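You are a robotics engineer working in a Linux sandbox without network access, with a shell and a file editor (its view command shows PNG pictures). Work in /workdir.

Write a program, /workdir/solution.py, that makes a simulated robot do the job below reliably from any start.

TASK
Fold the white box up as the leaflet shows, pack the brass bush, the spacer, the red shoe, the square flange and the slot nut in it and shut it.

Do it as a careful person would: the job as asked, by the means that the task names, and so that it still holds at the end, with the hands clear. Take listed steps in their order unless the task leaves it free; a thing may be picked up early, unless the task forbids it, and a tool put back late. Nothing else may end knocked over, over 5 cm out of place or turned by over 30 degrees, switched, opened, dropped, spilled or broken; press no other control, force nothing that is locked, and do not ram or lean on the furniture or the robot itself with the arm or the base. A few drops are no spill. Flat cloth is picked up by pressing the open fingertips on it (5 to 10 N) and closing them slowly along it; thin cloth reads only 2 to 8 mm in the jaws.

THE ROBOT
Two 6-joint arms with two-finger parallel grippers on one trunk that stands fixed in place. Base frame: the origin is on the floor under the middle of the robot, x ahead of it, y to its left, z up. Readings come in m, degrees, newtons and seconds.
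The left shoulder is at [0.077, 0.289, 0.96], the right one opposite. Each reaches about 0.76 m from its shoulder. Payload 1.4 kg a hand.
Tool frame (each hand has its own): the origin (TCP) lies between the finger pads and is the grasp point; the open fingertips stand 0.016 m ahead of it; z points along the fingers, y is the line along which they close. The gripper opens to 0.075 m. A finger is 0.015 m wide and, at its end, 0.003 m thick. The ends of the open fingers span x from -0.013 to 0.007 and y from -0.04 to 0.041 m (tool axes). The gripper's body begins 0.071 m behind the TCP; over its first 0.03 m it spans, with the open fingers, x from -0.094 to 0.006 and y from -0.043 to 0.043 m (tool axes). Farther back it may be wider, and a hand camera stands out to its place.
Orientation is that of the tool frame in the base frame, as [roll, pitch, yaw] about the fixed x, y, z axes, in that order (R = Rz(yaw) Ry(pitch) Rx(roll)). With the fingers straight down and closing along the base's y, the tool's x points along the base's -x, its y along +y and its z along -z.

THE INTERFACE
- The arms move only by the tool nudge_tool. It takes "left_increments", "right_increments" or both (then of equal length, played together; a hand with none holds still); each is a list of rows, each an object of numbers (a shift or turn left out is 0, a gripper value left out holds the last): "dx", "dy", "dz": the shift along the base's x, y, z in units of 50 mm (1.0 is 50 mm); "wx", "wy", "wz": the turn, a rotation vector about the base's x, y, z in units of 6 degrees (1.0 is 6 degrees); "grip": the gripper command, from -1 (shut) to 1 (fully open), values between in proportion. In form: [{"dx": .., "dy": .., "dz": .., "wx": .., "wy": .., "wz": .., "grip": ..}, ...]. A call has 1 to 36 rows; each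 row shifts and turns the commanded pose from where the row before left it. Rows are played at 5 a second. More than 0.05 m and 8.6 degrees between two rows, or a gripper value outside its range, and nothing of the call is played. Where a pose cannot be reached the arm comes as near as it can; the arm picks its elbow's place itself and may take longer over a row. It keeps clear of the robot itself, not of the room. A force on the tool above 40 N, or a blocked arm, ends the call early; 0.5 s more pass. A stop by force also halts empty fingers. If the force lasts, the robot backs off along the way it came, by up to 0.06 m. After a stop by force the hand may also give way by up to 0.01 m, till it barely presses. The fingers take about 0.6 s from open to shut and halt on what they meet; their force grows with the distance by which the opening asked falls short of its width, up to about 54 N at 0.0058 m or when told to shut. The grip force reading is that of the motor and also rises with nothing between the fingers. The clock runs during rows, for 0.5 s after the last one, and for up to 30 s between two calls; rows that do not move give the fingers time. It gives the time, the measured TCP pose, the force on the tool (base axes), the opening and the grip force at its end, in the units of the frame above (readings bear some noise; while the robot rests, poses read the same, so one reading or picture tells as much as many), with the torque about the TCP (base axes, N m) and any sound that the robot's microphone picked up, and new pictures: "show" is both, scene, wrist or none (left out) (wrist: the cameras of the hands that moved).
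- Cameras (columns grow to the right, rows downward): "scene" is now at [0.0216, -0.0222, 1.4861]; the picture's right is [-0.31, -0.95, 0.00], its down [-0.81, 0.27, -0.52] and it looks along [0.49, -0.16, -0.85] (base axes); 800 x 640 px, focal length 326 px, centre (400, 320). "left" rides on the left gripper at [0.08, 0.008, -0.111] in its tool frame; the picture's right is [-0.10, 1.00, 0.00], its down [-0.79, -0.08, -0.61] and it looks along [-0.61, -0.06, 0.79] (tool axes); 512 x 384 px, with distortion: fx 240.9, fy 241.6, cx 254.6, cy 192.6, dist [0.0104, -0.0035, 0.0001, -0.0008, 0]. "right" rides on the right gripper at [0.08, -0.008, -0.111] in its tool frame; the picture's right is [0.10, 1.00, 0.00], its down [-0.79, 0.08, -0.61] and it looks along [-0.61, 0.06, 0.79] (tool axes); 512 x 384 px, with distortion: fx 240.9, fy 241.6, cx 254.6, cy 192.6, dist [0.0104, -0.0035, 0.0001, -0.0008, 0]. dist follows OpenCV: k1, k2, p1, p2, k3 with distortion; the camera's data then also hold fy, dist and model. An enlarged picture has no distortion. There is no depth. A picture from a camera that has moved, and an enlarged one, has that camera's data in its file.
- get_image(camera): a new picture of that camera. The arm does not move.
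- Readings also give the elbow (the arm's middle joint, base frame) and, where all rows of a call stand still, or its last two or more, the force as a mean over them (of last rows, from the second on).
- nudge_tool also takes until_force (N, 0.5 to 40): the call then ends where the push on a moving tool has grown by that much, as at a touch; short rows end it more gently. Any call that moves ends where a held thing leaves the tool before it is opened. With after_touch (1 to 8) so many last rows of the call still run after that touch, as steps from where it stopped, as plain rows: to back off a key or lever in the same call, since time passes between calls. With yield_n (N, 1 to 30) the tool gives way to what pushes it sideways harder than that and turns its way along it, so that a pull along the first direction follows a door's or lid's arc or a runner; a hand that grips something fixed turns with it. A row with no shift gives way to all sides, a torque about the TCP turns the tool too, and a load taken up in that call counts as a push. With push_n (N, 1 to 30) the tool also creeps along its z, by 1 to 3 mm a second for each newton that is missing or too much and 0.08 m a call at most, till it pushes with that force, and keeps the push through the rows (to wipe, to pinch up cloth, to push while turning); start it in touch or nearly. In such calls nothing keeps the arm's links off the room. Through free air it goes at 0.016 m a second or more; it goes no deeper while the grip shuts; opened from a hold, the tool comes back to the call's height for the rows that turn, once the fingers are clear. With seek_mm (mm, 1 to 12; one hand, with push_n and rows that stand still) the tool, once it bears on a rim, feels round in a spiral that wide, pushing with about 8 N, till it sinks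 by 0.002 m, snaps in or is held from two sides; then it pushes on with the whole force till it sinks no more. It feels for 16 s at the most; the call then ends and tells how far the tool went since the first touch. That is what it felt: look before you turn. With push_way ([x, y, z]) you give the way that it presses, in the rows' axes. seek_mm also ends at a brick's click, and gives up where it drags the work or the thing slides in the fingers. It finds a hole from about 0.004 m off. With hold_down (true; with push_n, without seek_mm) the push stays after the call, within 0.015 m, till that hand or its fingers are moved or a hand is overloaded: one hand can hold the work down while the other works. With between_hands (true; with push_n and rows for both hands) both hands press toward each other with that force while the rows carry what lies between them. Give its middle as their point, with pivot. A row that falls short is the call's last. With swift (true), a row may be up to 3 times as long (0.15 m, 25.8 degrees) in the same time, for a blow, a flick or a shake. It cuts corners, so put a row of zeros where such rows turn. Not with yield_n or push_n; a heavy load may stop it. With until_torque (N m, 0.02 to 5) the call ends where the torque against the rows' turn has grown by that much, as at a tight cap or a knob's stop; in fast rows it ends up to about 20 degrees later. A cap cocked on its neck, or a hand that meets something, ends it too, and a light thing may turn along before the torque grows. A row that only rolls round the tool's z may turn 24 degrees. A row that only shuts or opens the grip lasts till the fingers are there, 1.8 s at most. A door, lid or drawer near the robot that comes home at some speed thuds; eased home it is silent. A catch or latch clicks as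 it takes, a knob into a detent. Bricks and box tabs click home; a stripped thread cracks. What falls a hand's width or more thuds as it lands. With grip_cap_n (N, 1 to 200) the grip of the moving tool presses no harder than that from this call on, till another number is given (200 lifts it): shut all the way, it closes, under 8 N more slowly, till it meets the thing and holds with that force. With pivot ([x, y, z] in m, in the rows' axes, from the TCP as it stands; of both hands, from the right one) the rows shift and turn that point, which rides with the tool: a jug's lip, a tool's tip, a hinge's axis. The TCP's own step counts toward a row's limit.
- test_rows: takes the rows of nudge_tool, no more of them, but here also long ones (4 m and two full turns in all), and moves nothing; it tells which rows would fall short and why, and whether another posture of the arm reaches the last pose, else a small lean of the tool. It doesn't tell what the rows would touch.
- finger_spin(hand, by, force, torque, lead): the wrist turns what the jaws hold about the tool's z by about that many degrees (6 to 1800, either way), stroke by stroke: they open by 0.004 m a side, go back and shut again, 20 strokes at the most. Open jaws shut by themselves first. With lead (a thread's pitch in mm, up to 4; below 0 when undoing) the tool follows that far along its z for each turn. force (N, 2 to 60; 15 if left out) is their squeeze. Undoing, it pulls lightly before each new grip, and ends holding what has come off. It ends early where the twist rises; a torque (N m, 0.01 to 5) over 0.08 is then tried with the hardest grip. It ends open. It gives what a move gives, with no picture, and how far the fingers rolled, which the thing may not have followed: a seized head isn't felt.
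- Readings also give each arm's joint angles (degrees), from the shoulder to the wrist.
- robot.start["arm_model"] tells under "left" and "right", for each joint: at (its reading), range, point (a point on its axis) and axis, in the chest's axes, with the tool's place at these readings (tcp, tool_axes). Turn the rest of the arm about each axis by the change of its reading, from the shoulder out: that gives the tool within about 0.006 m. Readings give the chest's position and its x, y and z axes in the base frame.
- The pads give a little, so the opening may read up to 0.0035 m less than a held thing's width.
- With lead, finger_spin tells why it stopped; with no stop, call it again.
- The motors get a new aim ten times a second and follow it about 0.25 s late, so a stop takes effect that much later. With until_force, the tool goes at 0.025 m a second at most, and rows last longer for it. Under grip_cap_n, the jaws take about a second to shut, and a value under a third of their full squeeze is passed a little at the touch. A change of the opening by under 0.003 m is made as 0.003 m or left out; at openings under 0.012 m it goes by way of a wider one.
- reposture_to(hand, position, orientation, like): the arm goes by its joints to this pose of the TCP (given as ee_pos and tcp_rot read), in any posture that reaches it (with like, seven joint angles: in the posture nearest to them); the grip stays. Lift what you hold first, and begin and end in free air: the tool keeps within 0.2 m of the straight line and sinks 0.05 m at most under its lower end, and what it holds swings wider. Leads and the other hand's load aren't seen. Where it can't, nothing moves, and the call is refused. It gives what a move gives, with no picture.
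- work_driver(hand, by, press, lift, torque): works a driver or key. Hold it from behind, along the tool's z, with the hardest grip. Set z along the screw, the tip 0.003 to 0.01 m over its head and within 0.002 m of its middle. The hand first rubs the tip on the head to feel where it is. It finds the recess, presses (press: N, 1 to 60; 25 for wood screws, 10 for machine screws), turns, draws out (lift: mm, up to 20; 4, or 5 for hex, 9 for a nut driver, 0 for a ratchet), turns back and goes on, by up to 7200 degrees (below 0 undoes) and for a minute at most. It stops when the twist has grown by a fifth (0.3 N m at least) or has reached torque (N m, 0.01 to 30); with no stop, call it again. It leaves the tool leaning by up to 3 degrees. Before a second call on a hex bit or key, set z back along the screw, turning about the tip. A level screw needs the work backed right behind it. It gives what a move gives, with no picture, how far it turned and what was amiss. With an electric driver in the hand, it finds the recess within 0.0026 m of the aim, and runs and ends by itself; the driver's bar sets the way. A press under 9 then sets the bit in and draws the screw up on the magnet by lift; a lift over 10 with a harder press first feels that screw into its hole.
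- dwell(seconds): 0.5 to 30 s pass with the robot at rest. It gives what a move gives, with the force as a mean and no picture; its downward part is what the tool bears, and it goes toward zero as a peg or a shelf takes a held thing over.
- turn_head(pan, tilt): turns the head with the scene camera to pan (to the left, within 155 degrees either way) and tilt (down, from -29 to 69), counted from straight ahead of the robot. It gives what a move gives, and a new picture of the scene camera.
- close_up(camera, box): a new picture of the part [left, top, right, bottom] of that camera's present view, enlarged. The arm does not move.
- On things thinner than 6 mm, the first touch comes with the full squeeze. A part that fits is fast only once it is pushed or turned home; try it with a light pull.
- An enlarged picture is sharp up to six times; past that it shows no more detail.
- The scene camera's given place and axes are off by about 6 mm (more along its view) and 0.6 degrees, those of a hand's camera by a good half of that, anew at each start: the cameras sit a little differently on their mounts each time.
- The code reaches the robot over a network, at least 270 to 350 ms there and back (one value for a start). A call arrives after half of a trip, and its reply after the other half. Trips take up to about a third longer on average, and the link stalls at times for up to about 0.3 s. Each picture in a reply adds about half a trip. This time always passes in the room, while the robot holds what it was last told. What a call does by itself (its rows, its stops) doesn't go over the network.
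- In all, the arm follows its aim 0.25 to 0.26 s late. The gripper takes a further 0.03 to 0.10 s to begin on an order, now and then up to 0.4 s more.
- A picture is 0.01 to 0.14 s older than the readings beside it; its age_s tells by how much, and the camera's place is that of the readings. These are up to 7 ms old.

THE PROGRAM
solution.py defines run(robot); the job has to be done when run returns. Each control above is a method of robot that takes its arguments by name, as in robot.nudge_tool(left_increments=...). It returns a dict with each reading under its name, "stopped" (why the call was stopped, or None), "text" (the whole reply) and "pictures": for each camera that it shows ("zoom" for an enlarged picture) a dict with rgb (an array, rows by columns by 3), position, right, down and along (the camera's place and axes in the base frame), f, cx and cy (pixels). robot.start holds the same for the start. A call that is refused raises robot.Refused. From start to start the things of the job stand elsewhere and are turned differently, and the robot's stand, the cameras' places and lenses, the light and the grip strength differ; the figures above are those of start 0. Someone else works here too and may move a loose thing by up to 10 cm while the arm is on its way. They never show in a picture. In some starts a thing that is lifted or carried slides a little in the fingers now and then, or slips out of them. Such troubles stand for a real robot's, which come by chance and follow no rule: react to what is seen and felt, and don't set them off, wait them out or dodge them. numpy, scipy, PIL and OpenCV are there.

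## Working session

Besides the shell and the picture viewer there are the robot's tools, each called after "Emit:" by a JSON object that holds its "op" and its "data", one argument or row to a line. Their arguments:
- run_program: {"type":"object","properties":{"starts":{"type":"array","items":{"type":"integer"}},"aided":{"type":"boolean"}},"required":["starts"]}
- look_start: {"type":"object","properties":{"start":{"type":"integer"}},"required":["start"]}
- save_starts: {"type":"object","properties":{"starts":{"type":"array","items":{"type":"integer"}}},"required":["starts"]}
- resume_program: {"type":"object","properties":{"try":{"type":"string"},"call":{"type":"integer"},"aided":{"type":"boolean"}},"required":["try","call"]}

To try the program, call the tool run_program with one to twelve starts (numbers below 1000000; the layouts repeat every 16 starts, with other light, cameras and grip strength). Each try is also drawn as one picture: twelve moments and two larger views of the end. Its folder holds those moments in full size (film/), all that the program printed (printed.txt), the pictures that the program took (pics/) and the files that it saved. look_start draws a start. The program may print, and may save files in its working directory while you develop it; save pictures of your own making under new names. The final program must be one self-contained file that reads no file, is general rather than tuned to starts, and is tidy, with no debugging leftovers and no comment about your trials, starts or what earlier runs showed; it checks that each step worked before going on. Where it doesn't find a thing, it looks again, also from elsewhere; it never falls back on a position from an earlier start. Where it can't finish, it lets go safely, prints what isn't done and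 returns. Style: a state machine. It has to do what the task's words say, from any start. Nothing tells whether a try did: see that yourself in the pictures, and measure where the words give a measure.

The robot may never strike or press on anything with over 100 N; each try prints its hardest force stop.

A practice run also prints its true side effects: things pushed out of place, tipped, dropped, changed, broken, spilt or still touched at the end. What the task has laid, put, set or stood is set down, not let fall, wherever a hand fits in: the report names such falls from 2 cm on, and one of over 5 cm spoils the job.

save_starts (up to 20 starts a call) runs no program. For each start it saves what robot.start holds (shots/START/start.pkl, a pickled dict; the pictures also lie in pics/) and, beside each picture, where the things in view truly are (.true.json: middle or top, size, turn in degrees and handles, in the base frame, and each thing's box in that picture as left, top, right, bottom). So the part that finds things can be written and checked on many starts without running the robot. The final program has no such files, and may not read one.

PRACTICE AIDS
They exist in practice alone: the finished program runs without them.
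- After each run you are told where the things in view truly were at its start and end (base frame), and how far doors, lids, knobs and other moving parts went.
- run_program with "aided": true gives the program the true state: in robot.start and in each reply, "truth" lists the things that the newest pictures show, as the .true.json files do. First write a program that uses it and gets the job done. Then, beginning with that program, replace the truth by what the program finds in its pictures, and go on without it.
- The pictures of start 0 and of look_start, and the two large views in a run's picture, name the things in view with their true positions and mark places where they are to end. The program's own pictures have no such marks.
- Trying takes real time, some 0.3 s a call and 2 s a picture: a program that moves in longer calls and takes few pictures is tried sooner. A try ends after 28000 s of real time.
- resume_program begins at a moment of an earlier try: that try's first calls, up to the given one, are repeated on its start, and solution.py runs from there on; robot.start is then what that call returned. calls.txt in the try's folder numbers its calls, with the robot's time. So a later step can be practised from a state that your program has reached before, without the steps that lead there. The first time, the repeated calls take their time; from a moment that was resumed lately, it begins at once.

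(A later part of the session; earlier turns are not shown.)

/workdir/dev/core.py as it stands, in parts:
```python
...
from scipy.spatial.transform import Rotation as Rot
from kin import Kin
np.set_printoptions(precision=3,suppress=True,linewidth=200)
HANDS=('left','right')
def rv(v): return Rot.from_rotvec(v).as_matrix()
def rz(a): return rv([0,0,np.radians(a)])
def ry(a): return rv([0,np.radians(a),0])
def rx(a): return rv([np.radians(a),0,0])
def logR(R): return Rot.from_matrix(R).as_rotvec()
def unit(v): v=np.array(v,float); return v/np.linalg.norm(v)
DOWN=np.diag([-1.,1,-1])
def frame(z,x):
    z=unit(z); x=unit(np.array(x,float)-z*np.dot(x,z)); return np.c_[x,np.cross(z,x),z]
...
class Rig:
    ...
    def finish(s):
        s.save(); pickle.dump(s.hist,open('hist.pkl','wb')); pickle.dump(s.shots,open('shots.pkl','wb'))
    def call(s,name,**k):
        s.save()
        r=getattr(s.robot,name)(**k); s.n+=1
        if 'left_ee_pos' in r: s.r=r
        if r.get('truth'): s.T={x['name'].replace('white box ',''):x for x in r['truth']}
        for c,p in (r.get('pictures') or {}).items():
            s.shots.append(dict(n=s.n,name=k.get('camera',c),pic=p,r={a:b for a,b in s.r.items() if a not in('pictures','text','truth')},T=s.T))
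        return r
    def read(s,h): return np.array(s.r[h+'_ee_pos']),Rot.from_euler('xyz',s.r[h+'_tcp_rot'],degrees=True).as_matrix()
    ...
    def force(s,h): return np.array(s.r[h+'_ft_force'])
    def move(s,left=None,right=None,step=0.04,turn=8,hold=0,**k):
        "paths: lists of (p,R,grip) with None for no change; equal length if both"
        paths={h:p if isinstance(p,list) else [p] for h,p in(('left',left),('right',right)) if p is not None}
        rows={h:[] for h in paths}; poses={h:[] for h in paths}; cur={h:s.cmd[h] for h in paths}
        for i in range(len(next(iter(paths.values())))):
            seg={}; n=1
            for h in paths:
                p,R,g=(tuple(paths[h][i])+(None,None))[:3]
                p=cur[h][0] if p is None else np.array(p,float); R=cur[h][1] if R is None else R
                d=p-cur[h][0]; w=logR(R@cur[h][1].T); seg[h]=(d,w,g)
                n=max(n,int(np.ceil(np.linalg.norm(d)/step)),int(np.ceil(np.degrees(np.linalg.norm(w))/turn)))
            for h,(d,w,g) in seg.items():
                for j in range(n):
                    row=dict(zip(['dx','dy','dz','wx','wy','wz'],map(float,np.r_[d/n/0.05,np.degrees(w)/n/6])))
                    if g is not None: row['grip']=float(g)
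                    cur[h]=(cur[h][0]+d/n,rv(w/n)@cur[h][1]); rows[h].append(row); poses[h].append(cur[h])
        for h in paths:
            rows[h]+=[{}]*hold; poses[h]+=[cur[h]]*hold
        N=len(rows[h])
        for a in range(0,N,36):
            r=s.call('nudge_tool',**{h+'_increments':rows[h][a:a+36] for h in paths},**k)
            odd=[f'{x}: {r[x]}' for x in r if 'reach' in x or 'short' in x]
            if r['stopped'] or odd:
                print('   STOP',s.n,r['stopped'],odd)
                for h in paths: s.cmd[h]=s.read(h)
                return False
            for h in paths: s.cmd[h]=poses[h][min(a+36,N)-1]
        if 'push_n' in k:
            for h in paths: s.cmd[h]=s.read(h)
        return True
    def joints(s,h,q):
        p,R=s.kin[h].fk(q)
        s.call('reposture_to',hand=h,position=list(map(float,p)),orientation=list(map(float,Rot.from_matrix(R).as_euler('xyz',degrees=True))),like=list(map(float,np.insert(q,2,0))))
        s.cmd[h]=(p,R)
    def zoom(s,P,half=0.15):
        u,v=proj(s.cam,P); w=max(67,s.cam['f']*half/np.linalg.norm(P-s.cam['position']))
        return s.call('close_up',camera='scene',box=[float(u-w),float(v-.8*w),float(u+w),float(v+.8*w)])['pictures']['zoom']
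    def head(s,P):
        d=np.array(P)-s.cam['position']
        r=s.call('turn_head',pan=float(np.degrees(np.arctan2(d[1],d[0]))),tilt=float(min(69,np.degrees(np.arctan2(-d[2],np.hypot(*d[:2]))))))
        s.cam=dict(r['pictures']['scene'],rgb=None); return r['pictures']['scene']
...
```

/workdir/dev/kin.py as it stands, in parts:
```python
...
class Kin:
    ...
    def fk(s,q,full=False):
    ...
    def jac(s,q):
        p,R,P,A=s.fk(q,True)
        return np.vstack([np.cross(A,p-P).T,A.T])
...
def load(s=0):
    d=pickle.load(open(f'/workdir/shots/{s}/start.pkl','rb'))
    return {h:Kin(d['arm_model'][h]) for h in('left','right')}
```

View /workdir/tmp/l.png

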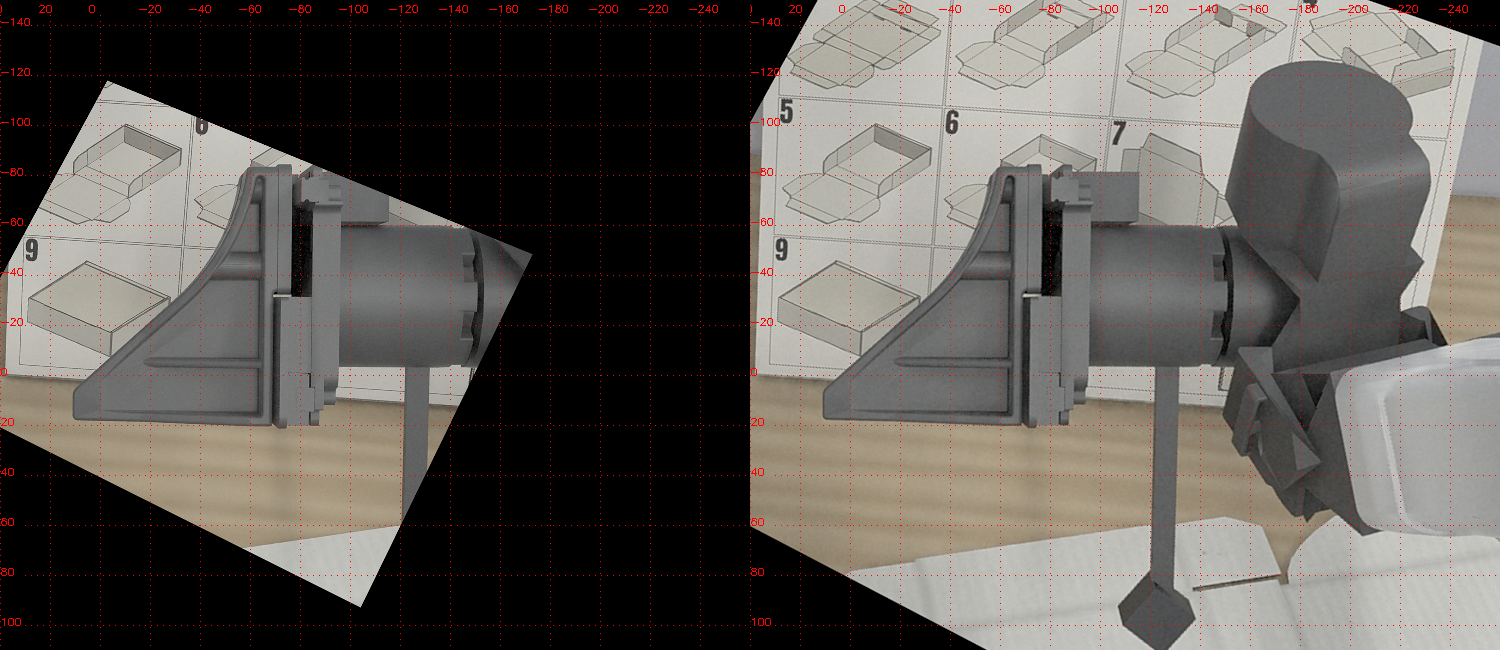

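```bash
cd /workdir; cat > dev/vis.py <<'E'
from core import *
from scipy.ndimage import map_coordinates, gaussian_filter
from scipy.optimize import least_squares
TABLE=0.74; CARD=0.0028; MID=TABLE+CARD/2
def _mirror(pts): return [(-x,y) for x,y in pts]
def _both(pts): return pts+_mirror(pts)[::-1]
_WING=[(82.5,-136.5),(82.5,-277),(122,-261),(122,-181),(114,-165),(106,-153),(98,-145),(90,-139.5)]
# name: parent, hinge point, hinge axis, outline (mm, blank frame)
PANELS={'floor':(None,None,None,_both([(86.5,-81.5),(86.5,81.5)])),
 'front':('floor',(0,81.5),(1,0),_both([(86.8,81.5),(86.8,130.5)])),
 'top':('front',(0,130.5),(1,0),_both([(83,130.5),(83,137.2)])),
 'inner':('top',(0,137.2),(1,0),_both([(83,137.2),(81,183.7),(65,183.7),(63,186.6),(31,186.6),(29,183.7)])),
 'back':('floor',(0,-81.5),(-1,0),_both([(86.5,-130.6),(86.5,-81.5)])),
 'lid':('back',(0,-130.6),(-1,0),_both([(82.5,-284),(82.5,-130.6)])),
 'tuck':('lid',(0,-284),(-1,0),_both([(65,-323),(76,-284)]))}
for _s,_n in((1,'far'),(-1,'near')):
    _f=lambda p:[(_s*x,y) for x,y in p][::_s]
    PANELS[_n]=('floor',(_s*86.5,0),(0,-_s),_f([(86.5,-78.3),(136,-78.3),(136,78.3),(86.5,78.3)]))
    PANELS[_n+' ear']=(_n,(0,78.3),(1,0),_f([(89,78.3),(134,78.3),(134,117),(125,136.7),(89,136.7)]))
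    PANELS[_n+' back ear']=(_n,(0,-78.3),(-1,0),_f([(89,-133),(125,-133),(134,-114),(134,-78.3),(89,-78.3)]))
    PANELS[_n+' wing']=('lid',(_s*82.5,0),(0,-_s),_f(_WING))
SLOTS=[[(s*47-18,72.4),(s*47-18,77.2),(s*47+18,77.2),(s*47+18,72.4)] for s in(1,-1)]
TRUE_NAME={'front wall':'front','wall top':'top','inner wall':'inner','back wall':'back','lid':'lid','left side':'far','right side':'near','left front ear':'far ear','right front ear':'near ear','left back ear':'far back ear','right back ear':'near back ear','left lid wing':'far wing','right lid wing':'near wing'}
def panel_frames(ang):
    "4x4 of each panel in the box frame (origin: floor middle, mid-card)"
    F={}
    for n,(par,pt,ax,_) in PANELS.items():
        M=np.eye(4)
        if par:
            p=np.r_[pt,0]/1000; M[:3,:3]=cv2.Rodrigues(np.r_[ax,0.]*np.radians(ang.get(n,0)))[0]; M[:3,3]=p-M[:3,:3]@p; M=F[par]@M
        F[n]=M
    return F
def _samples(step=3):
    "free edges: panel index, point, outward normal"
    out=[]; polys={n:np.array(v[3],'f4') for n,v in PANELS.items()}
    for i,n in enumerate(PANELS):
        for poly in [polys[n]]+([np.array(s,'f4') for s in SLOTS] if n=='floor' else []):
            for a,b in zip(poly,np.roll(poly,-1,0)):
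                L=np.linalg.norm(b-a); k=int(L/step); t=(b-a)/L; nrm=np.array([t[1],-t[0]])
                for j in range(k):
                    p=a+t*L*(j+.5)/k; o=p+nrm*.6
                    hole=poly is not polys[n]
                    if not hole and any(cv2.pointPolygonTest(P,(float(o[0]),float(o[1])),False)>=0 for P in polys.values()): continue
                    out.append([i,p[0]/1000,p[1]/1000,*nrm])
    return np.array(out)
EDGE=_samples()
def project(c,P):
    d=(np.asarray(P)-c['position'])@np.c_[c['right'],c['down'],c['along']]
    z=np.maximum(d[...,2],1e-3); x,y=d[...,0]/z,d[...,1]/z
    if 'dist' in c:
        k1,k2,p1,p2,_=c['dist']; r=np.minimum(x*x+y*y,4); s=1+k1*r+k2*r*r
        x,y=x*s+2*p1*x*y+p2*(r+2*x*x),y*s+p1*(r+2*y*y)+2*p2*x*y
    return np.stack([c['cx']-.5+c['f']*x,c['cy']-.5+c.get('fy',c['f'])*y],-1)
def moved(c,x,about=None):
    "camera turned by x[:3] about a point and shifted by x[3:]"
    Q=cv2.Rodrigues(np.array(x[:3],float))[0]; o=c['position'] if about is None else about
    return dict(c,position=Q@(c['position']-o)+o+x[3:],right=Q@c['right'],down=Q@c['down'],along=Q@c['along'])
def sample(im,uv): return map_coordinates(im,[uv[...,1],uv[...,0]],order=1,mode='nearest')
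def finger_hull(s,gap):
    P=[]
    for z,x0,x1,y0,y1 in((16,-6,6.5,0,3),(-35,-53,7,1,17),(-54,-95,7.5,2,24),(-65,-95,7.5,2,27)):
        P+=[(x,s*(gap*500+y),z) for x in(x0,x1) for y in(y0,y1)]
    return np.array(P)/1000
def box_pts(*r): return np.array([(x,y,z) for x in r[0] for y in r[1] for z in r[2]])/1000
def hand_hulls(gap):
    return [finger_hull(1,gap),finger_hull(-1,gap),box_pts((-95,8),(-43,43),(-92,-65)),box_pts((-95,8),(-gap*500-27,gap*500+27),(-76,-65))]
def own_mask(pic,p,R,gap):
    m=np.zeros(pic['rgb'].shape[:2],'u1')
    for H in hand_hulls(gap): cv2.fillConvexPoly(m,cv2.convexHull(project(pic,H@R.T+p).astype('i4')),1)
    return cv2.dilate(m,np.ones((15,15),'u1'))>0
def whiteness(rgb):
    return np.log(gaussian_filter(rgb[...,2].astype('f4'),.7)+12)
def inside(uv,shape,m=3): return (uv[...,0]>m)&(uv[...,1]>m)&(uv[...,0]<shape[1]-1-m)&(uv[...,1]<shape[0]-1-m)
def find_edges(W,uv,nrm,reach):
    t=np.arange(-reach-1,reach+1.01,.5); prof=sample(W,uv[:,None]+t[None,:,None]*nrm[:,None])
    g=prof[:,:-4]-prof[:,4:]; t=t[2:-2]
    k=np.argmax(np.minimum(g,.35)*np.exp(-.5*(t/reach)**2)*((g>=np.roll(g,1,1))&(g>=np.roll(g,-1,1))),1).clip(1,len(t)-2); i=np.arange(len(k))
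    a,b,c=g[i,k-1],g[i,k],g[i,k+1]
    return t[k]+.25*np.clip((a-c)/np.minimum(a-2*b+c,-1e-6),-2,2),b
def fit_flat(pic,box,mask=None,about=None,coarse=True,sig=(0.08,0.02),sel=None):
    "camera correction x from the flat blank at box=(x,y,yaw)"
    E=EDGE if sel is None else EDGE[sel]
    Rb=rz(box[2]); P=np.c_[E[:,1:3],0*E[:,0]]@Rb.T+[box[0],box[1],TABLE+CARD]; N=np.c_[E[:,3:5],0*E[:,0]]@Rb.T
    W=whiteness(pic['rgb']); x=np.zeros(6)
    if mask is None: mask=np.zeros(W.shape,bool)
    def ok(uv): return inside(uv,W.shape)&(sample(mask.astype('f4'),uv)<.1)
    if coarse:
        Wb=gaussian_filter(W,2); best=-1e9
        def score(x,d):
            c=moved(pic,x,about); a,b=project(c,P[::2]-d*N[::2]),project(c,P[::2]+d*N[::2])
            return (np.clip(sample(Wb,a)-sample(Wb,b),-.4,.4)*(ok(a)&ok(b))).sum()
        rng=np.random.default_rng(0); s=np.r_[[sig[0]/2]*3,[sig[1]/2]*3]; mu=np.zeros(6)
        for d in(.012,.009,.006,.004):
            X=mu+rng.normal(size=(120,6))*s; X[0]=mu; sc=np.array([score(v,d) for v in X]); top=X[np.argsort(-sc)[:12]]; mu=top.mean(0); s=top.std(0)*1.1
        x=mu
    for reach in((10,8,6,4,3,2) if coarse else (6,4,3,2)):
        c=moved(pic,x,about); uv=project(c,P); tan=project(c,P+1e-3*np.cross([0,0,1],N))-uv
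        n=tan[:,::-1]*[1,-1]; n/=np.linalg.norm(n,axis=1)[:,None]+1e-9; n*=np.sign(((project(c,P+1e-3*N)-uv)*n).sum(1))[:,None]
        t,g=find_edges(W,uv,n,reach); vis=ok(uv); use=vis&(g>.08); tgt=uv+t[:,None]*n
        f=lambda x:np.r_[((project(moved(pic,x,about),P[use])-tgt[use])*n[use]).sum(1),x[:3]/sig[0],x[3:]/sig[1]]
        r=least_squares(f,x,loss='cauchy',f_scale=reach/4,x_scale=1e-3,max_nfev=12); x=r.x
    res=np.zeros(len(P)); res[use]=r.fun[:-6]
    return x,dict(n=int(use.sum()),vis=int(vis.sum()),rms=float(np.sqrt(np.mean(r.fun[:-6]**2))),H=r.jac.T@r.jac,res=res,use=use,uv=uv)
def true_box(T):
    c=np.array(T['white box']['centre']); A=[];B=[]
    F=panel_frames({TRUE_NAME[n]:t['now'] for n,t in T.items() if n in TRUE_NAME})
    yaw=T['white box']['yaw']-180; yaw=(yaw+180)%360-180
    return np.array([c[0],c[1],yaw])
E
cat > tmp/cal.py <<'E'
import sys,time; sys.path.insert(0,'dev')
from vis import *
S=pickle.load(open('runs/006_start7/shots.pkl','rb'))
box=np.array([0.3421,-0.155,13.6])
x,info=fit_flat(S[1]['pic'],box,sig=(0.02,0.01)); print('scene',np.degrees(x[:3]),x[3:]*1000,info['n'],info['rms'])
acc=[[] for e in EDGE]; D=[]; ims=[]
for s in S:
    h=s['name']
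    if h not in HANDS or s['n']>78: continue
    p=np.array(s['r'][h+'_ee_pos']); R=Rot.from_euler('xyz',s['r'][h+'_tcp_rot'],degrees=True).as_matrix()
    m=own_mask(s['pic'],p,R,.075); t0=time.time()
    x,i=fit_flat(s['pic'],box,m,about=p)
    q=np.array(s['r'][h+'_joint angles'])[[0,1,3,4,5,6]]
    print(h[0],q.round(),np.degrees(x[:3]).round(1),(x[3:]*1000).round(1),i['n'],i['vis'],round(i['rms'],2),'sd',(np.sqrt(np.diag(np.linalg.inv(i['H'])))[3:]*500).round(2),round(time.time()-t0,1))
    D.append((h,q,p,R,x,i['H'],i['n']/i['vis'],i['rms']))
    im=s['pic']['rgb'][...,::-1].copy(); im[m,1]=90
    for u,k in zip(i['uv'],i['use']):
        if inside(u,im.shape): im[int(u[1]+.5),int(u[0]+.5)]=(0,0,255) if k else (255,0,0)
    ims.append(im)
pickle.dump(D,open('tmp/cal.pkl','wb'))
cv2.imwrite('tmp/l.png',np.vstack([np.hstack(ims[0:3]),np.hstack(ims[13:16])]))
E
python3 tmp/cal.py
```

```text
scene [ 0.859 -0.492  0.277] [-0.764  0.191  7.456] 700 0.7824226429199348
r [ 13.  14. 121.  41.  75.  52.] [-1.8 -2.3  2.9] [ 3.5  4.  -9.3] 380 380 0.73 sd [0.22 0.19 0.13] 0.2
r [ 52.  -5. 151.  20. 117. -68.] [-1.4 -1.9  2.3] [ 1.2  5.2 -5.3] 252 253 0.62 sd [0.21 0.29 0.26] 0.2
r [ 10.  18. 112.  63.  77. -62.] [-0.8 -2.8  3. ] [-0.7  7.6 -7.4] 358 359 0.63 sd [0.3  0.28 0.21] 0.2
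r [ 14.  18. 116.  51.  66.  36.] [-1.4 -2.7  2.7] [  3.3   5.4 -10.8] 342 342 0.7 sd [0.3  0.23 0.19] 0.2
r [ -1.  -8. 159.  12.  53.  24.] [-2.5 -2.8  1.5] [ 5.1  6.9 -6.2] 333 437 0.64 sd [0.15 0.26 0.2 ] 0.2
r [ -6.  19. 114.  60.  54.  23.] [-2.  -2.9  2.6] [  2.5   7.7 -10.1] 413 413 0.58 sd [0.23 0.3  0.22] 0.2
r [ -6.  21. 119.  58.  59. -34.] [-1.7 -3.2  2.8] [ 0.7  8.6 -6.6] 419 420 0.62 sd [0.11 0.19 0.32] 0.2
r [ 27.   6. 122.  53.  87.  67.] [-1.2 -2.2  3. ] [  3.3   2.2 -11. ] 420 420 0.74 sd [0.25 0.21 0.24] 0.2
r [ -9.   6. 143.  31.  58. -10.] [-2.3 -2.7  2.1] [ 2.6  6.  -6.4] 395 404 0.65 sd [0.13 0.19 0.23] 0.2
r [ 46. -12. 142.  34. 115. -91.] [-1.2 -1.9  2.5] [-0.8  4.  -6. ] 325 325 0.69 sd [0.41 0.35 0.22] 0.2
r [ 31.  11. 107.  59.  87.  80.] [-1.3 -2.2  2.9] [  3.1   1.4 -10. ] 482 489 0.62 sd [0.36 0.3  0.21] 0.2
r [ 37.  15. 105.  60.  91.  80.] [-1.3 -2.   2.9] [  4.6   2.7 -10.9] 512 517 0.62 sd [0.27 0.16 0.2 ] 0.2
l [  45.   34.  102.   14.   70. -109.] [ 2.   0.9 -2.6] [ -3.3  -0.3 -13.4] 457 460 0.81 sd [0.08 0.11 0.16] 0.2
l [44. 42. 78. 49. 59. 35.] [ 0.9  0.8 -1.9] [  7.6   0.5 -10. ] 471 472 0.59 sd [0.25 0.12 0.18] 0.2
l [  43.   66.   33.   72.   71. -101.] [ 1.3  1.6 -2.3] [ -5.9   1.1 -11.8] 515 518 0.66 sd [0.13 0.18 0.18] 0.2
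l [ 62.  50.  58.  69. 100. -56.] [ 2.2  1.8 -2.1] [  1.2   2.6 -14.1] 425 425 0.69 sd [0.3  0.2  0.17] 0.2
l [ 71.  45.  61.  71. 116. -80.] [ 3.4  1.7 -1.9] [  1.2   5.4 -17.8] 432 439 0.63 sd [0.42 0.27 0.2 ] 0.2
l [  39.   22.  114.   17.   72. -102.] [ 1.8  1.1 -2.3] [ -2.9  -0.7 -11.5] 501 508 0.51 sd [0.13 0.12 0.29] 0.2
l [61. 46. 60. 65. 90. 59.] [ 2.5  1.3 -2.1] [ 11.5   8.  -13.4] 477 477 0.67 sd [0.15 0.19 0.18] 0.2
l [ 73.  35.  93.  37. 113.  -6.] [ 3.4  0.6 -2.3] [  9.8   2.2 -15.3] 308 327 0.68 sd [0.11 0.16 0.27] 0.2
l [49. 51. 52. 74. 75. 48.] [ 1.4  1.2 -1.8] [ 10.    5.3 -11.7] 467 467 0.61 sd [0.24 0.15 0.18] 0.2
l [  48.   34.   98.   26.   71. -105.] [ 1.6  1.2 -2.3] [ -6.2   1.9 -14.5] 387 390 0.62 sd [0.08 0.08 0.13] 0.2
l [ 52.  30.  90.  46.  88. -97.] [ 2.2  1.7 -2.4] [ -3.2   2.1 -13.9] 478 479 0.7 sd [0.18 0.15 0.22] 0.2
l [ 63.  22. 118.   8.  87.  66.] [ 3.1  0.2 -2. ] [ 14.7   7.1 -15.2] 377 503 0.55 sd [0.15 0.18 0.25] 0.2
```

View /workdir/tmp/l.png

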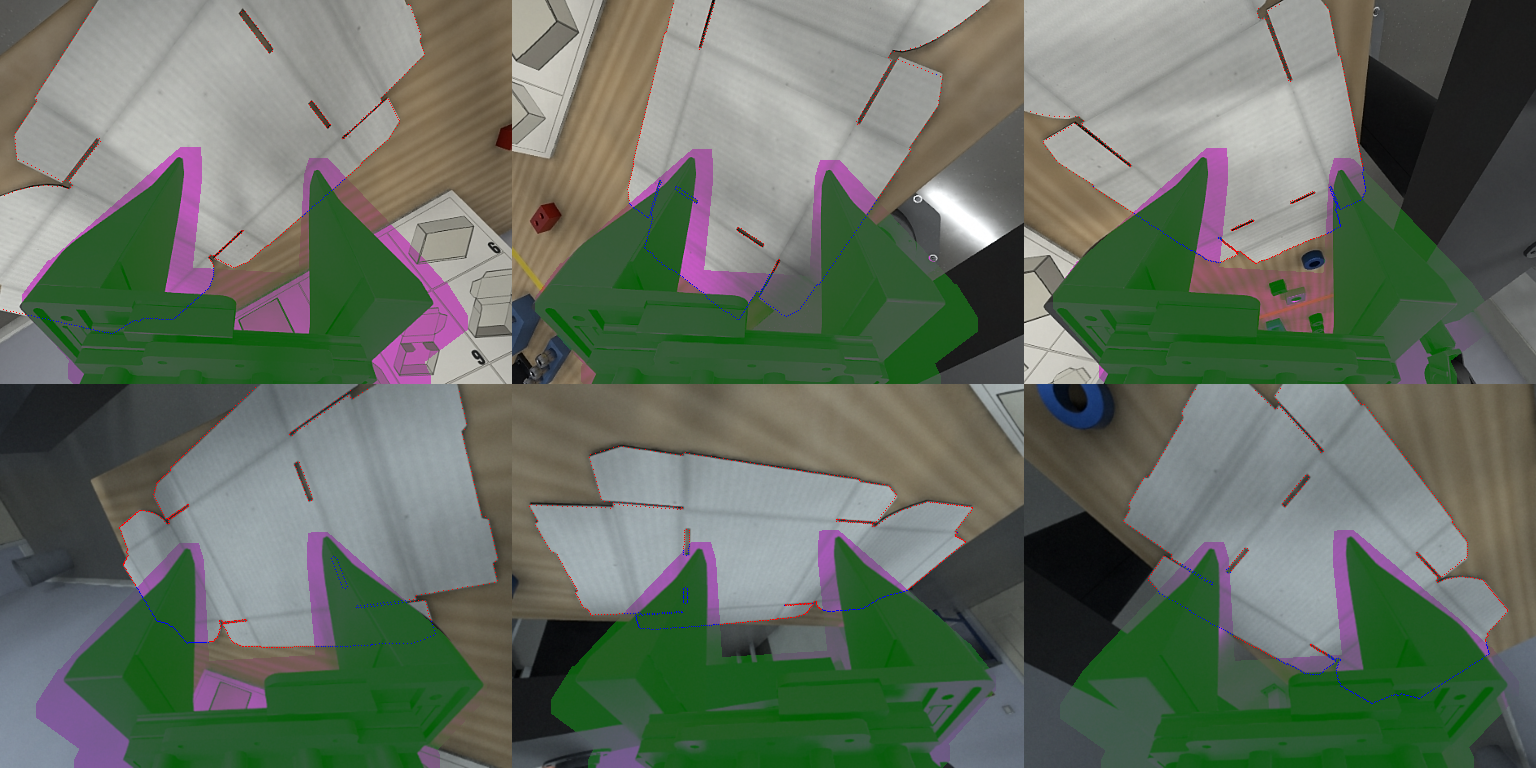

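```bash
cd /workdir; cat > tmp/res.py <<'E'
import sys,time,collections; sys.path.insert(0,'dev')
from vis import *
S=pickle.load(open('runs/006_start7/shots.pkl','rb'))
box=np.array([0.3421,-0.155,13.6]); acc=collections.defaultdict(list); names=list(PANELS); D=[]
Rb=rz(box[2]); P=np.c_[EDGE[:,1:3],0*EDGE[:,0]]@Rb.T+[box[0],box[1],TABLE+CARD]; N=np.c_[EDGE[:,3:5],0*EDGE[:,0]]@Rb.T
for s in S:
    h=s['name']
    if s['n']==4: x,i=fit_flat(s['pic'],box,sig=(0.02,0.01)); p=None
    elif h not in HANDS or s['n']>78: continue
    else:
        p=np.array(s['r'][h+'_ee_pos']); R=Rot.from_euler('xyz',s['r'][h+'_tcp_rot'],degrees=True).as_matrix()
        x,i=fit_flat(s['pic'],box,own_mask(s['pic'],p,R,.075),about=p)
        D.append((h,np.array(s['r'][h+'_joint angles'])[[0,1,3,4,5,6]],p,R,x,i['H'],i['n']/i['vis'],i['rms']))
    c=moved(s['pic'],x,p); uv=project(c,P); tan=project(c,P+1e-3*np.cross([0,0,1],N))-uv; n=tan[:,::-1]*[1,-1]; n/=np.linalg.norm(n,axis=1)[:,None]
    sc=np.abs(((project(c,P+1e-3*N)-uv)*n).sum(1))
    for k in np.where(i['use']&(sc>.6))[0]:
        e=EDGE[k]; sg=np.sign(e[1]) if abs(e[3])>.01 else 0
        acc[(names[int(e[0])].replace('near','S').replace('far','S'),round(e[3]*sg,2)+0,round(e[4],2)+0, round(e[2]*1000) if abs(e[3])<.01 else 0)].append(-i['res'][k]/sc[k])
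for k,v in sorted(acc.items()): print(k[0],*k[1:],len(v),np.median(v).round(2),end=' | ')
print(np.mean([d[-1] for d in D]))
pickle.dump(D,open('tmp/cal.pkl','wb'))
E
python3 tmp/res.py
```

```text
S 0.0 -1.0 -78 52 0.83 | S 0.0 1.0 78 49 0.12 | S 1.0 0.0 0 1231 -0.4 | S back ear -1.0 0.0 0 547 -0.49 | S back ear 0.0 -1.0 -133 229 1.86 | S back ear 0.9 -0.43 0 166 -0.17 | S back ear 1.0 0.0 0 295 -0.41 | S ear -1.0 0.0 0 509 -0.77 | S ear 0.0 1.0 137 216 0.85 | S ear 0.91 0.42 0 102 -0.5 | S ear 1.0 0.0 0 184 -0.23 | S wing 0.37 0.93 0 33 -0.11 | S wing 0.38 -0.93 0 48 -0.3 | S wing 0.57 0.82 0 60 0.5 | S wing 0.71 0.71 0 60 0.26 | S wing 0.83 0.55 0 76 -0.01 | S wing 0.89 0.45 0 86 0.1 | S wing 1.0 0.0 0 396 0.6 | back 0.0 -1.0 -131 19 1.08 | back 1.0 0.0 0 488 -0.01 | floor -1.0 0.0 0 37 -0.44 | floor 0.0 -1.0 77 427 0.64 | floor 0.0 1.0 72 423 0.03 | floor 1.0 0.0 0 96 0.15 | front 0.0 1.0 131 25 0.54 | front 1.0 0.0 0 450 0.57 | inner -0.82 0.57 0 33 -0.63 | inner 0.0 1.0 184 394 0.06 | inner 0.0 1.0 187 284 0.1 | inner 0.82 0.57 0 24 0.09 | inner 1.0 0.04 0 342 0.3 | lid 0.0 -1.0 -284 8 -0.97 | lid 1.0 0.0 0 67 0.1 | top 1.0 0.0 0 54 0.51 | tuck 0.0 -1.0 -323 43 0.07 | tuck 0.96 -0.27 0 134 0.45 | 0.6481733316105625
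```

```bash
cd /workdir; python3 - <<'E'
s=open('dev/vis.py').read()
s=s.replace("[(86.5,-78.3),(136,-78.3),(136,78.3),(86.5,78.3)]","[(86.5,-78.5),(135.7,-78.5),(135.7,78.5),(86.5,78.5)]")
s=s.replace("(0,78.3),(1,0),_f([(89,78.3),(134,78.3),(134,117),(125,136.7),(89,136.7)])","(0,78.5),(1,0),_f([(89.7,78.5),(133.7,78.5),(133.7,117.5),(124.3,137.6),(89.7,137.6)])")
s=s.replace("(0,-78.3),(-1,0),_f([(89,-133),(125,-133),(134,-114),(134,-78.3),(89,-78.3)])","(0,-78.5),(-1,0),_f([(89.7,-135),(124.3,-135),(133.7,-114.5),(133.7,-78.5),(89.7,-78.5)])")
s=s.replace("(122,-261),(122,-181)","(122.6,-261),(122.6,-181)").replace("(86.8,81.5),(86.8,130.5)","(87,81.5),(87,130.7)").replace("(0,130.5),(1,0),_both([(83,130.5),(83,137.2)])","(0,130.7),(1,0),_both([(83.4,130.7),(83.4,137.4)])").replace("(0,137.2),(1,0),_both([(83,137.2),(81,183.7)","(0,137.4),(1,0),_both([(83.4,137.4),(81.2,183.7)").replace("130.6","130.9").replace("77.2)","76.7)").replace("(65,-323),(76,-284)","(65.4,-323),(76.4,-284)")
open('dev/vis.py','w').write(s)
E
python3 tmp/res.py | tail -1
cat > tmp/cal2.py <<'E'
import sys; sys.path.insert(0,'dev')
from vis import *
import kin
K=kin.load(7); D=pickle.load(open('tmp/cal.pkl','rb'))
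def grav(k,q):
    p,R,P,A=k.fk(q,True)
    ms=[(1,1.3,(P[1]+P[2])/2),(2,1.0,(P[2]+P[3])/2),(3,.45,P[4]),(4,.4,P[5]),(5,.7,p+R@[-.04,0,-.09])]
    return np.array([sum(np.cross(c-P[j],[0,0,-9.8*m])@A[j] for i,m,c in ms if i>=j) for j in range(6)])
for h in HANDS:
    d=[e for e in D if e[0]==h]; k=K[h]
    print('fk-read',np.array([(k.fk(e[1])[0]-e[2])*1000 for e in d]).std(0))
    for name in('off','off+mount','off+mount+sag','off+mount+base','all'):
        A=[];b=[];Wt=[]
        for _,q,p,R,x,H,_,_ in d:
            J=k.jac(q); J=np.vstack([J[3:],J[:3]]); cam=R@[.08,0,-.111]
            cols=[J*.03]; sk=lambda v:np.cross(np.eye(3),v)
            if name!='off': cols+=[np.vstack([R,sk(cam)@R])*.005,np.vstack([0*R,R])*.003]
            if 'sag' in name or name=='all': cols+=[J*grav(k,q)*[0,.005,.005,.03,.03,.03]]
            if 'base' in name or name=='all': cols+=[np.vstack([np.eye(3),-sk(p-k.pt[0])])*.01,np.vstack([0*R,np.eye(3)])*.002]
            A.append(np.hstack(cols)); b.append(x)
        w=np.r_[[1/.003]*3,[1/.0007]*3]
        AA=np.vstack([a*w[:,None] for a in A]); bb=np.concatenate([x*w for x in b])
        th=np.linalg.solve(AA.T@AA+np.eye(AA.shape[1]),AA.T@bb); res=np.array([x-a@th for a,x in zip(A,b)])
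        print(h,name,np.degrees(res[:,:3]).std(0).round(2),(res[:,3:]*1000).std(0).round(2),'off',np.degrees(th[:6]*.03).round(1),th[6:].round(1))
    print(np.c_[np.degrees(res[:,:3]),res[:,3:]*1000,[grav(k,e[1])[1:] for e in d]].round(1))
E
python3 tmp/cal2.py
```

```text
S 0.0 -1.0 -79 52 0.54 | S 0.0 1.0 79 50 -0.06 | S 1.0 0.0 0 1233 -0.17 | S back ear -1.0 0.0 0 545 0.07 | S back ear 0.0 -1.0 -135 212 0.12 | S back ear 0.91 -0.42 0 167 -0.27 | S back ear 1.0 0.0 0 320 -0.08 | S ear -1.0 0.0 0 505 -0.15 | S ear 0.0 1.0 138 198 -0.03 | S ear 0.91 0.42 0 103 -0.38 | S ear 1.0 0.0 0 203 -0.07 | S wing 0.37 -0.93 0 48 -0.44 | S wing 0.37 0.93 0 35 0.1 | S wing 0.57 0.82 0 60 0.64 | S wing 0.71 0.71 0 59 0.44 | S wing 0.83 0.55 0 76 0.17 | S wing 0.88 0.47 0 102 0.02 | S wing 1.0 0.0 0 395 0.31 | back 0.0 -1.0 -131 19 0.58 | back 1.0 0.0 0 489 0.08 | floor -1.0 0.0 0 37 -0.62 | floor 0.0 -1.0 77 424 0.19 | floor 0.0 1.0 72 422 -0.08 | floor 1.0 0.0 0 96 0.44 | front 0.0 1.0 131 25 0.3 | front 1.0 0.0 0 450 0.68 | inner -0.82 0.57 0 33 -0.61 | inner 0.0 1.0 184 393 0.1 | inner 0.0 1.0 187 283 0.14 | inner 0.82 0.57 0 24 0.15 | inner 1.0 0.05 0 343 0.1 | lid 0.0 -1.0 -284 8 -0.93 | lid 1.0 0.0 0 68 0.31 | top 1.0 0.0 0 53 0.46 | tuck 0.0 -1.0 -323 43 0.3 | tuck 0.96 -0.27 0 133 0.45 | 0.36368815837873997
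fk-read [0.193 0.179 0.267]
left off [0.22 0.22 0.18] [6.84 2.42 2.15] off [-0.7  2.5 -1.6  1.7 -0.7 -2.8] []
left off+mount [0.19 0.15 0.15] [0.76 1.73 1.48] off [-1.   1.5 -1.3  2.6 -0.7 -3.1] [-0.3 -1.   0.4 -2.4 -0.4  2.5]
left off+mount+sag [0.21 0.1  0.15] [0.84 1.47 1.46] off [-1.1  1.4  0.   2.5 -0.7 -3.1] [-0.3 -0.8  0.4 -2.4 -0.5  2.8  0.  -0.  -1.   0.4  0.  -0.6]
left off+mount+base [0.11 0.06 0.09] [0.75 0.59 0.63] off [-0.3  0.5 -0.1  2.1 -1.2 -2.3] [-0.2 -1.1  0.4 -2.4 -0.6  2.6  1.3 -0.8  0.1  3.9  0.6  0.4]
left all [0.07 0.05 0.09] [0.77 0.56 0.62] off [-0.3  0.2 -0.4  2.1 -1.3 -2.3] [-0.2 -1.   0.4 -2.4 -0.6  2.7  0.   0.1  0.1  0.2  0.  -0.1  1.3 -0.9  0.1  3.7  0.6  0.1]
[[ 0.  -0.1 -0.1  0.5 -0.7  1.1 10.   5.3  1.   0.2  0. ]
 [ 0.  -0.  -0.2 -1.1 -1.   0.7 10.9  5.3  0.5  0.3 -0. ]
 [ 0.1  0.1 -0.  -0.6  0.  -0.6 13.1  5.5  0.5  0.2  0. ]
 [-0.1 -0.  -0.   0.5 -0.4  0.6 11.7  5.3  0.2 -0.1  0. ]
 [-0.1 -0.1 -0.  -0.5  0.3 -0.1 11.2  5.3  0.3 -0.3  0. ]
 [ 0.1 -0.   0.1  0.7  0.7  0.3  8.4  5.3  1.   0.2  0. ]
 [ 0.1  0.1 -0.  -0.3 -0.  -0.1 11.4  5.5  0.4  0.  -0. ]
 [-0.1  0.1 -0.1 -0.4  0.9 -0.9 10.   5.2  0.6 -0.3  0. ]
 [ 0.   0.   0.1  1.2 -0.   0.4 11.8  5.3  0.2  0.2 -0. ]
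 [-0.   0.1 -0.1 -0.7 -0.4 -0.8  9.9  5.3  0.8  0.2  0. ]
 [ 0.   0.1 -0.   0.2 -0.  -0.1  9.6  5.5  0.6 -0.   0. ]
 [ 0.   0.   0.2  1.5  0.9 -0.5  8.3  5.2  1.1  0.1 -0. ]]
fk-read [0.197 0.124 0.192]
right off [0.41 0.43 0.24] [3.31 3.87 2.5 ] off [ 1.6  0.4  1.3 -3.3  1.6 -1.3] []
right off+mount [0.36 0.27 0.11] [0.68 0.61 0.56] off [ 1.2 -0.7  1.1 -1.8  1.6 -1.7] [ 0.9 -1.4 -0.5 -1.   1.5  2.5]
right off+mount+sag [0.24 0.21 0.12] [0.71 0.88 0.4 ] off [ 1.3 -0.3  0.2 -2.1  1.7 -1.6] [ 1.  -1.6 -0.5 -1.   1.4  2.3  0.  -0.1  0.7  0.1 -0.6 -0.4]
right off+mount+base [0.06 0.13 0.13] [0.51 0.46 0.25] off [ 0.5  0.1  0.7 -1.6  1.1 -2.2] [ 1.3 -0.7 -0.5 -1.2  1.4  2.3 -0.5 -1.5  0.1 -1.1  1.4 -0.6]
right all [0.07 0.08 0.12] [0.42 0.4  0.2 ] off [ 0.5  0.   0.3 -1.5  1.3 -2.2] [ 1.2 -0.6 -0.5 -1.2  1.4  2.5  0.   0.1  0.2  0.2  0.1 -0.3 -0.2 -1.6  0.1 -1.2  1.4 -0.6]
[[-0.   0.   0.1 -0.3  0.1  0.1  6.6  4.6  0.3  0.2 -0. ]
 [-0.2  0.  -0.1  0.4  0.5 -0.1  3.6  4.3  0.6 -0.3  0. ]
 [ 0.  -0.1  0.  -0.  -0.5 -0.2  6.9  4.4 -0.2  0.1 -0. ]
 [-0.  -0.  -0.1  0.6 -0.5 -0.2  6.9  4.4  0.   0.3 -0. ]
 [ 0.   0.  -0.2  0.6  0.4  0.3  2.9  4.1  0.6  0.4 -0. ]
 [-0.  -0.1 -0.1  0.4  0.2 -0.1  6.9  4.2 -0.2  0.4 -0. ]
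 [-0.  -0.   0.1 -0.4  0.6  0.3  6.7  3.8 -0.4  0.3 -0. ]
 [ 0.   0.1  0.1 -0.2  0.4 -0.3  5.6  4.8  0.1  0.1 -0. ]
 [ 0.1  0.1 -0.2 -0.7 -0.5  0.3  4.6  3.8  0.2  0.4 -0. ]
 [ 0.1 -0.1  0.1 -0.3  0.1 -0.1  3.4  5.2  0.7 -0.3  0. ]
 [-0.  -0.1  0.  -0.2 -0.4 -0.1  6.8  5.1  0.2  0.1 -0. ]
 [ 0.   0.   0.1 -0.2 -0.1 -0.1  7.2  5.1  0.2  0.  -0. ]]
```

```bash
cd /workdir; cat > dev/kin.py <<'E'
import numpy as np, pickle, cv2
from scipy.spatial.transform import Rotation as Rot
def rv(v): return cv2.Rodrigues(np.array(v,float))[0]
def logR(R): return cv2.Rodrigues(np.array(R,float))[0].ravel()
def skew(v): return np.array([[0,-v[2],v[1]],[v[2],0,-v[0]],[-v[1],v[0],0]])
class Kin:
    NP=24
    def __init__(s, model, chest=(0,0,0.96)):
        idx=[0,1,3,4,5,6]
        s.at=np.array(model['at'])[idx]; s.rng=np.array(model['range'])[idx]
        s.pt=np.array(model['point'])[idx]+chest; s.ax=np.array(model['axis'])[idx]
        s.ax/=np.linalg.norm(s.ax,axis=1)[:,None]
        s.tcp=np.array(model['tcp'])+chest; s.R0=Rot.from_matrix(np.array(model['tool_axes']).T).as_matrix()
        s.th=np.zeros(s.NP)
    def fk(s,q,full=False):
        R=np.eye(3); t=np.zeros(3); P=[];A=[]
        for i in range(6):
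            p=R@s.pt[i]+t; a=R@s.ax[i]; P.append(p);A.append(a)
            Q=rv(a*np.radians(q[i]-s.at[i])); R=Q@R; t=Q@(t-p)+p
        p=R@s.tcp+t
        if full: return p,R@s.R0,np.array(P),np.array(A)
        return p,R@s.R0
    def jac(s,q):
        p,R,P,A=s.fk(q,True)
        return np.vstack([np.cross(A,p-P).T,A.T])
    def ik(s,p,R,q0=None,it=40):
        q=np.array(s.at if q0 is None else q0,float)
        for _ in range(it):
            pp,RR,P,A=s.fk(q,True)
            e=np.r_[p-pp,0.2*logR(R@RR.T)]
            if np.linalg.norm(e)<5e-5: break
            J=np.vstack([np.cross(A,pp-P).T,0.2*A.T])
            d=np.degrees(J.T@np.linalg.solve(J@J.T+1e-4*np.eye(6),e))
            q1=np.clip(q+d*min(1,20/np.abs(d).max()),s.rng[:,0],s.rng[:,1])
            if np.abs(q1-q).max()<1e-3: break
            q=q1
        return q,np.linalg.norm(e)
    def basis(s,q):
        "6 x NP: (turn about the TCP, shift) per unit of each error; the last six are the camera mount's"
        p,R,P,A=s.fk(q,True); J=np.vstack([A.T,np.cross(A,p-P).T]); Z=np.zeros((3,3)); I=np.eye(3)
        ms=[(1,1.3,(P[1]+P[2])/2),(2,1.0,(P[2]+P[3])/2),(3,.45,P[4]),(4,.4,P[5]),(5,.7,p+R@[-.04,0,-.09])]
        g=np.array([sum(np.cross(c-P[j],[0,0,-9.8*m])@A[j] for i,m,c in ms if i>=j) for j in range(6)])
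        return np.hstack([J*.03,J*g*[0,.001,.001,.008,.008,.008],np.vstack([I,-skew(p-s.pt[0])])*.012,np.vstack([Z,I])*.003,
                          np.vstack([R,skew(R@[.08,0,-.111])@R])*.006,np.vstack([Z,R])*.005])
    def error(s,q): return s.basis(q)[:,:-6]@s.th[:-6]
    def to_true(s,p,R,q):
        x=s.error(q); return p+x[3:],rv(x[:3])@R
    def to_read(s,p,R,q):
        for _ in range(2):
            x=s.error(q); pr,Rr=p-x[3:],rv(-x[:3])@R; q,e=s.ik(pr,Rr,q)
        return pr,Rr,q,e
    def calibrate(s,views):
        w=np.r_[[1/.002]*3,[1/.0007]*3]
        A=np.vstack([s.basis(q)*w[:,None] for q,x in views]); b=np.concatenate([x*w for q,x in views])
        s.th=np.linalg.solve(A.T@A+np.eye(s.NP),A.T@b)
        return (b-A@s.th).reshape(-1,6)/w
def load(s=0):
    d=pickle.load(open(f'/workdir/shots/{s}/start.pkl','rb'))
    return {h:Kin(d['arm_model'][h]) for h in('left','right')}
E
python3 - <<'E'
s=open('dev/core.py').read()
s=s.replace("from kin import Kin","from kin import Kin,rv,logR,skew").replace("def rv(v): return Rot.from_rotvec(v).as_matrix()\n","").replace("def logR(R): return Rot.from_matrix(R).as_rotvec()\n","")
a=s.index("    def move("); b=s.index("    def joints(")
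s=s[:a]+'''    def true(s,h): return s.kin[h].to_true(*s.read(h),s.q(h))
    def aim(s,h): return s.kin[h].to_true(*s.cmd[h],s.q(h))
    def move(s,left=None,right=None,step=0.03,turn=7.5,hold=0,quiet=False,**k):
        "paths: lists of true (p,R,grip) with None for no change; equal length if both"
        paths={h:p if isinstance(p,list) else [p] for h,p in(('left',left),('right',right)) if p is not None}
        rows={h:[] for h in paths}; poses={h:[] for h in paths}; cur={h:s.aim(h) for h in paths}; last={h:s.cmd[h] for h in paths}; q={h:s.q(h) for h in paths}
        for i in range(len(next(iter(paths.values())))):
            seg={}; n=1
            for h in paths:
                p,R,g=(tuple(paths[h][i])+(None,None,None))[:3]
                p=cur[h][0] if p is None else np.array(p,float); R=cur[h][1] if R is None else R
                d=p-cur[h][0]; w=logR(R@cur[h][1].T); seg[h]=(d,w,g)
                n=max(n,int(np.ceil(np.linalg.norm(d)/step-.02)),int(np.ceil(np.degrees(np.linalg.norm(w))/turn-.02)))
            for h,(d,w,g) in seg.items():
                for j in range(n):
                    cur[h]=(cur[h][0]+d/n,rv(w/n)@cur[h][1])
                    pr,Rr,q[h],e=s.kin[h].to_read(*cur[h],q[h])
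                    if e>.002 and j==n-1: print('   IK short',h,i,round(e,4),q[h].round())
                    row=dict(zip(['dx','dy','dz','wx','wy','wz'],map(float,np.r_[(pr-last[h][0])/0.05,np.degrees(logR(Rr@last[h][1].T))/6])))
                    if g is not None: row['grip']=float(g)
                    last[h]=(pr,Rr); rows[h].append(row); poses[h].append(last[h])
        for h in paths:
            rows[h]+=[{}]*hold; poses[h]+=[last[h]]*hold
        N=len(rows[h])
        for a in range(0,N,36):
            r=s.call('nudge_tool',**{h+'_increments':rows[h][a:a+36] for h in paths},**k)
            odd=[f'{x}: {r[x]}' for x in r if 'reach' in x or 'short' in x]
            if r['stopped'] or odd:
                if not quiet or odd: print('   STOP',s.n,r['stopped'],odd)
                for h in paths: s.cmd[h]=s.read(h)
                return False
            for h in paths: s.cmd[h]=poses[h][min(a+36,N)-1]
        if 'push_n' in k:
            for h in paths: s.cmd[h]=s.read(h)
        return True
    def go(s,h,path,**k): return s.move(**{h:path},**k)
    def jump(s,h,p,R,q0=(20,20,100,50,90,0)):
        pr,Rr,q,e=s.kin[h].to_read(p,R,s.kin[h].ik(p,R,q0)[0])
        if e>.002: print('   IK short',h,round(e,4),q.round())
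        s.joints(h,q)
'''+s[b:]
a=s.index("    def pr(")
s=s[:a]+'''    def B(s,*p): b=s.mem['box']; return rz(b[2])@(np.array(p,float)/1000)+[b[0],b[1],0.74]
    def BR(s,z,x): return rz(s.mem['box'][2])@frame(z,x)
    def inB(s,p): b=s.mem['box']; return (p-np.array([b[0],b[1],.74]))@rz(b[2])*1000
    def pr(s,tag,h,pt=(0,0,.016)):
        p,R=s.read(h); t,Rt=s.true(h); Rb=rz(s.mem['box'][2])
        print(f'{s.n} {tag} {h[0]} tip',s.inB(t+Rt@pt).round(1),'lag',((p-s.cmd[h][0])@Rb*1000).round(1),'F',(s.force(h)@Rb).round(1),s.state())
    def state(s):
        b=s.T.get('white box'); N={'front wall':'fw','wall top':'top','inner wall':'in','back wall':'bw','left side':'far','right side':'near','left front ear':'farE','right front ear':'nearE','left back ear':'farB','right back ear':'nearB','left lid wing':'farW','right lid wing':'nearW'}
        return (f"box {s.inB(np.array(b['centre'])).round()} {(b['yaw']-s.mem['box'][2])%360-180:.0f} t{b['tilt']} " if b else '')+' '.join(f"{N.get(n,n)}={t['now']:.0f}" for n,t in s.T.items() if 'now' in t and abs(t['now'])>0.4)
'''
open('dev/core.py','w').write(s)
E
cat > tmp/cal3.py <<'E'
import sys; sys.path.insert(0,'dev')
from vis import *
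import kin
K=kin.load(7); D=pickle.load(open('tmp/cal.pkl','rb'))
for h in HANDS:
    r=K[h].calibrate([(e[1],e[4]) for e in D if e[0]==h]); print(np.degrees(r[:,:3]).std(0),r[:,3:].std(0)*1000,K[h].th.round(1))
pickle.dump({h:K[h].th for h in HANDS},open('dev/th7.pkl','wb'))
E
python3 tmp/cal3.py
cat > solution.py <<'E'
import sys; sys.path.insert(0,'/workdir/dev')
from vis import *
def run(robot):
    g=Rig(robot)
    try: go(g)
    finally: g.finish()
TIP=np.array([0,0,.016])
def go(g):
    for h,t in pickle.load(open('/workdir/dev/th7.pkl','rb')).items(): g.kin[h].th=t
    g.mem['box']=np.array([0.3421,-0.155,13.6]); B=g.B
    g.head(B(0,0,0))
    RL=g.BR([0,-.6,-1],[-1,0,0]); RR=g.BR([0,0,-1],[-1,0,0])
    g.move(right=(B(150,-40,130),RR,-1))
    g.move(left=(B(-20,40,80),RL,-1))
    for z in(10,6,4,2,0,-2,-4,-6,-8):
        g.move(left=(B(-20,40,z)-RL@TIP,),step=.02); g.pr(f'z{z}','left')
    E=np.array([.0065,0,.016])
    for z in(10,5,3,2,1,0,-1,-2,-3):
        g.move(right=(B(145,-40,z)-RR@E,),step=.02); g.pr(f'z{z}','right',E)
    g.zoom(B(60,0,20),.15)
    for x in(140,137,135,133,131):
        g.move(right=(B(x,-40,-1)-RR@E,),step=.02); g.pr(f'x{x}','right',E)
    g.call('get_image',camera='right')
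    for a in(5,10,20,30,45):
        g.move(right=(B(86.5+44.5*np.cos(np.radians(a)),-40,-1+49*np.sin(np.radians(a)))-RR@E,),step=.004); g.pr(f'a{a}','right',E)
    g.call('get_image',camera='right'); g.zoom(B(60,0,20),.15)
E
```

```text
[0.054 0.057 0.092] [0.744 0.52  0.628] [-0.1  0.1 -0.2  1.2 -0.7 -1.3  0.   0.3  0.1  0.7  0.  -0.1  1.3 -0.6  0.1  2.7  0.6  0.2 -0.2 -0.8  0.3 -1.4 -0.4  1.7]
[0.06  0.059 0.115] [0.43  0.389 0.268] [ 0.2  0.1  0.2 -0.8  0.7 -1.3  0.   0.2  0.2  0.9  0.4 -0.1 -0.2 -1.4  0.1 -1.   0.9 -0.3  1.2 -0.6 -0.4 -0.7  0.9  1.6]
```

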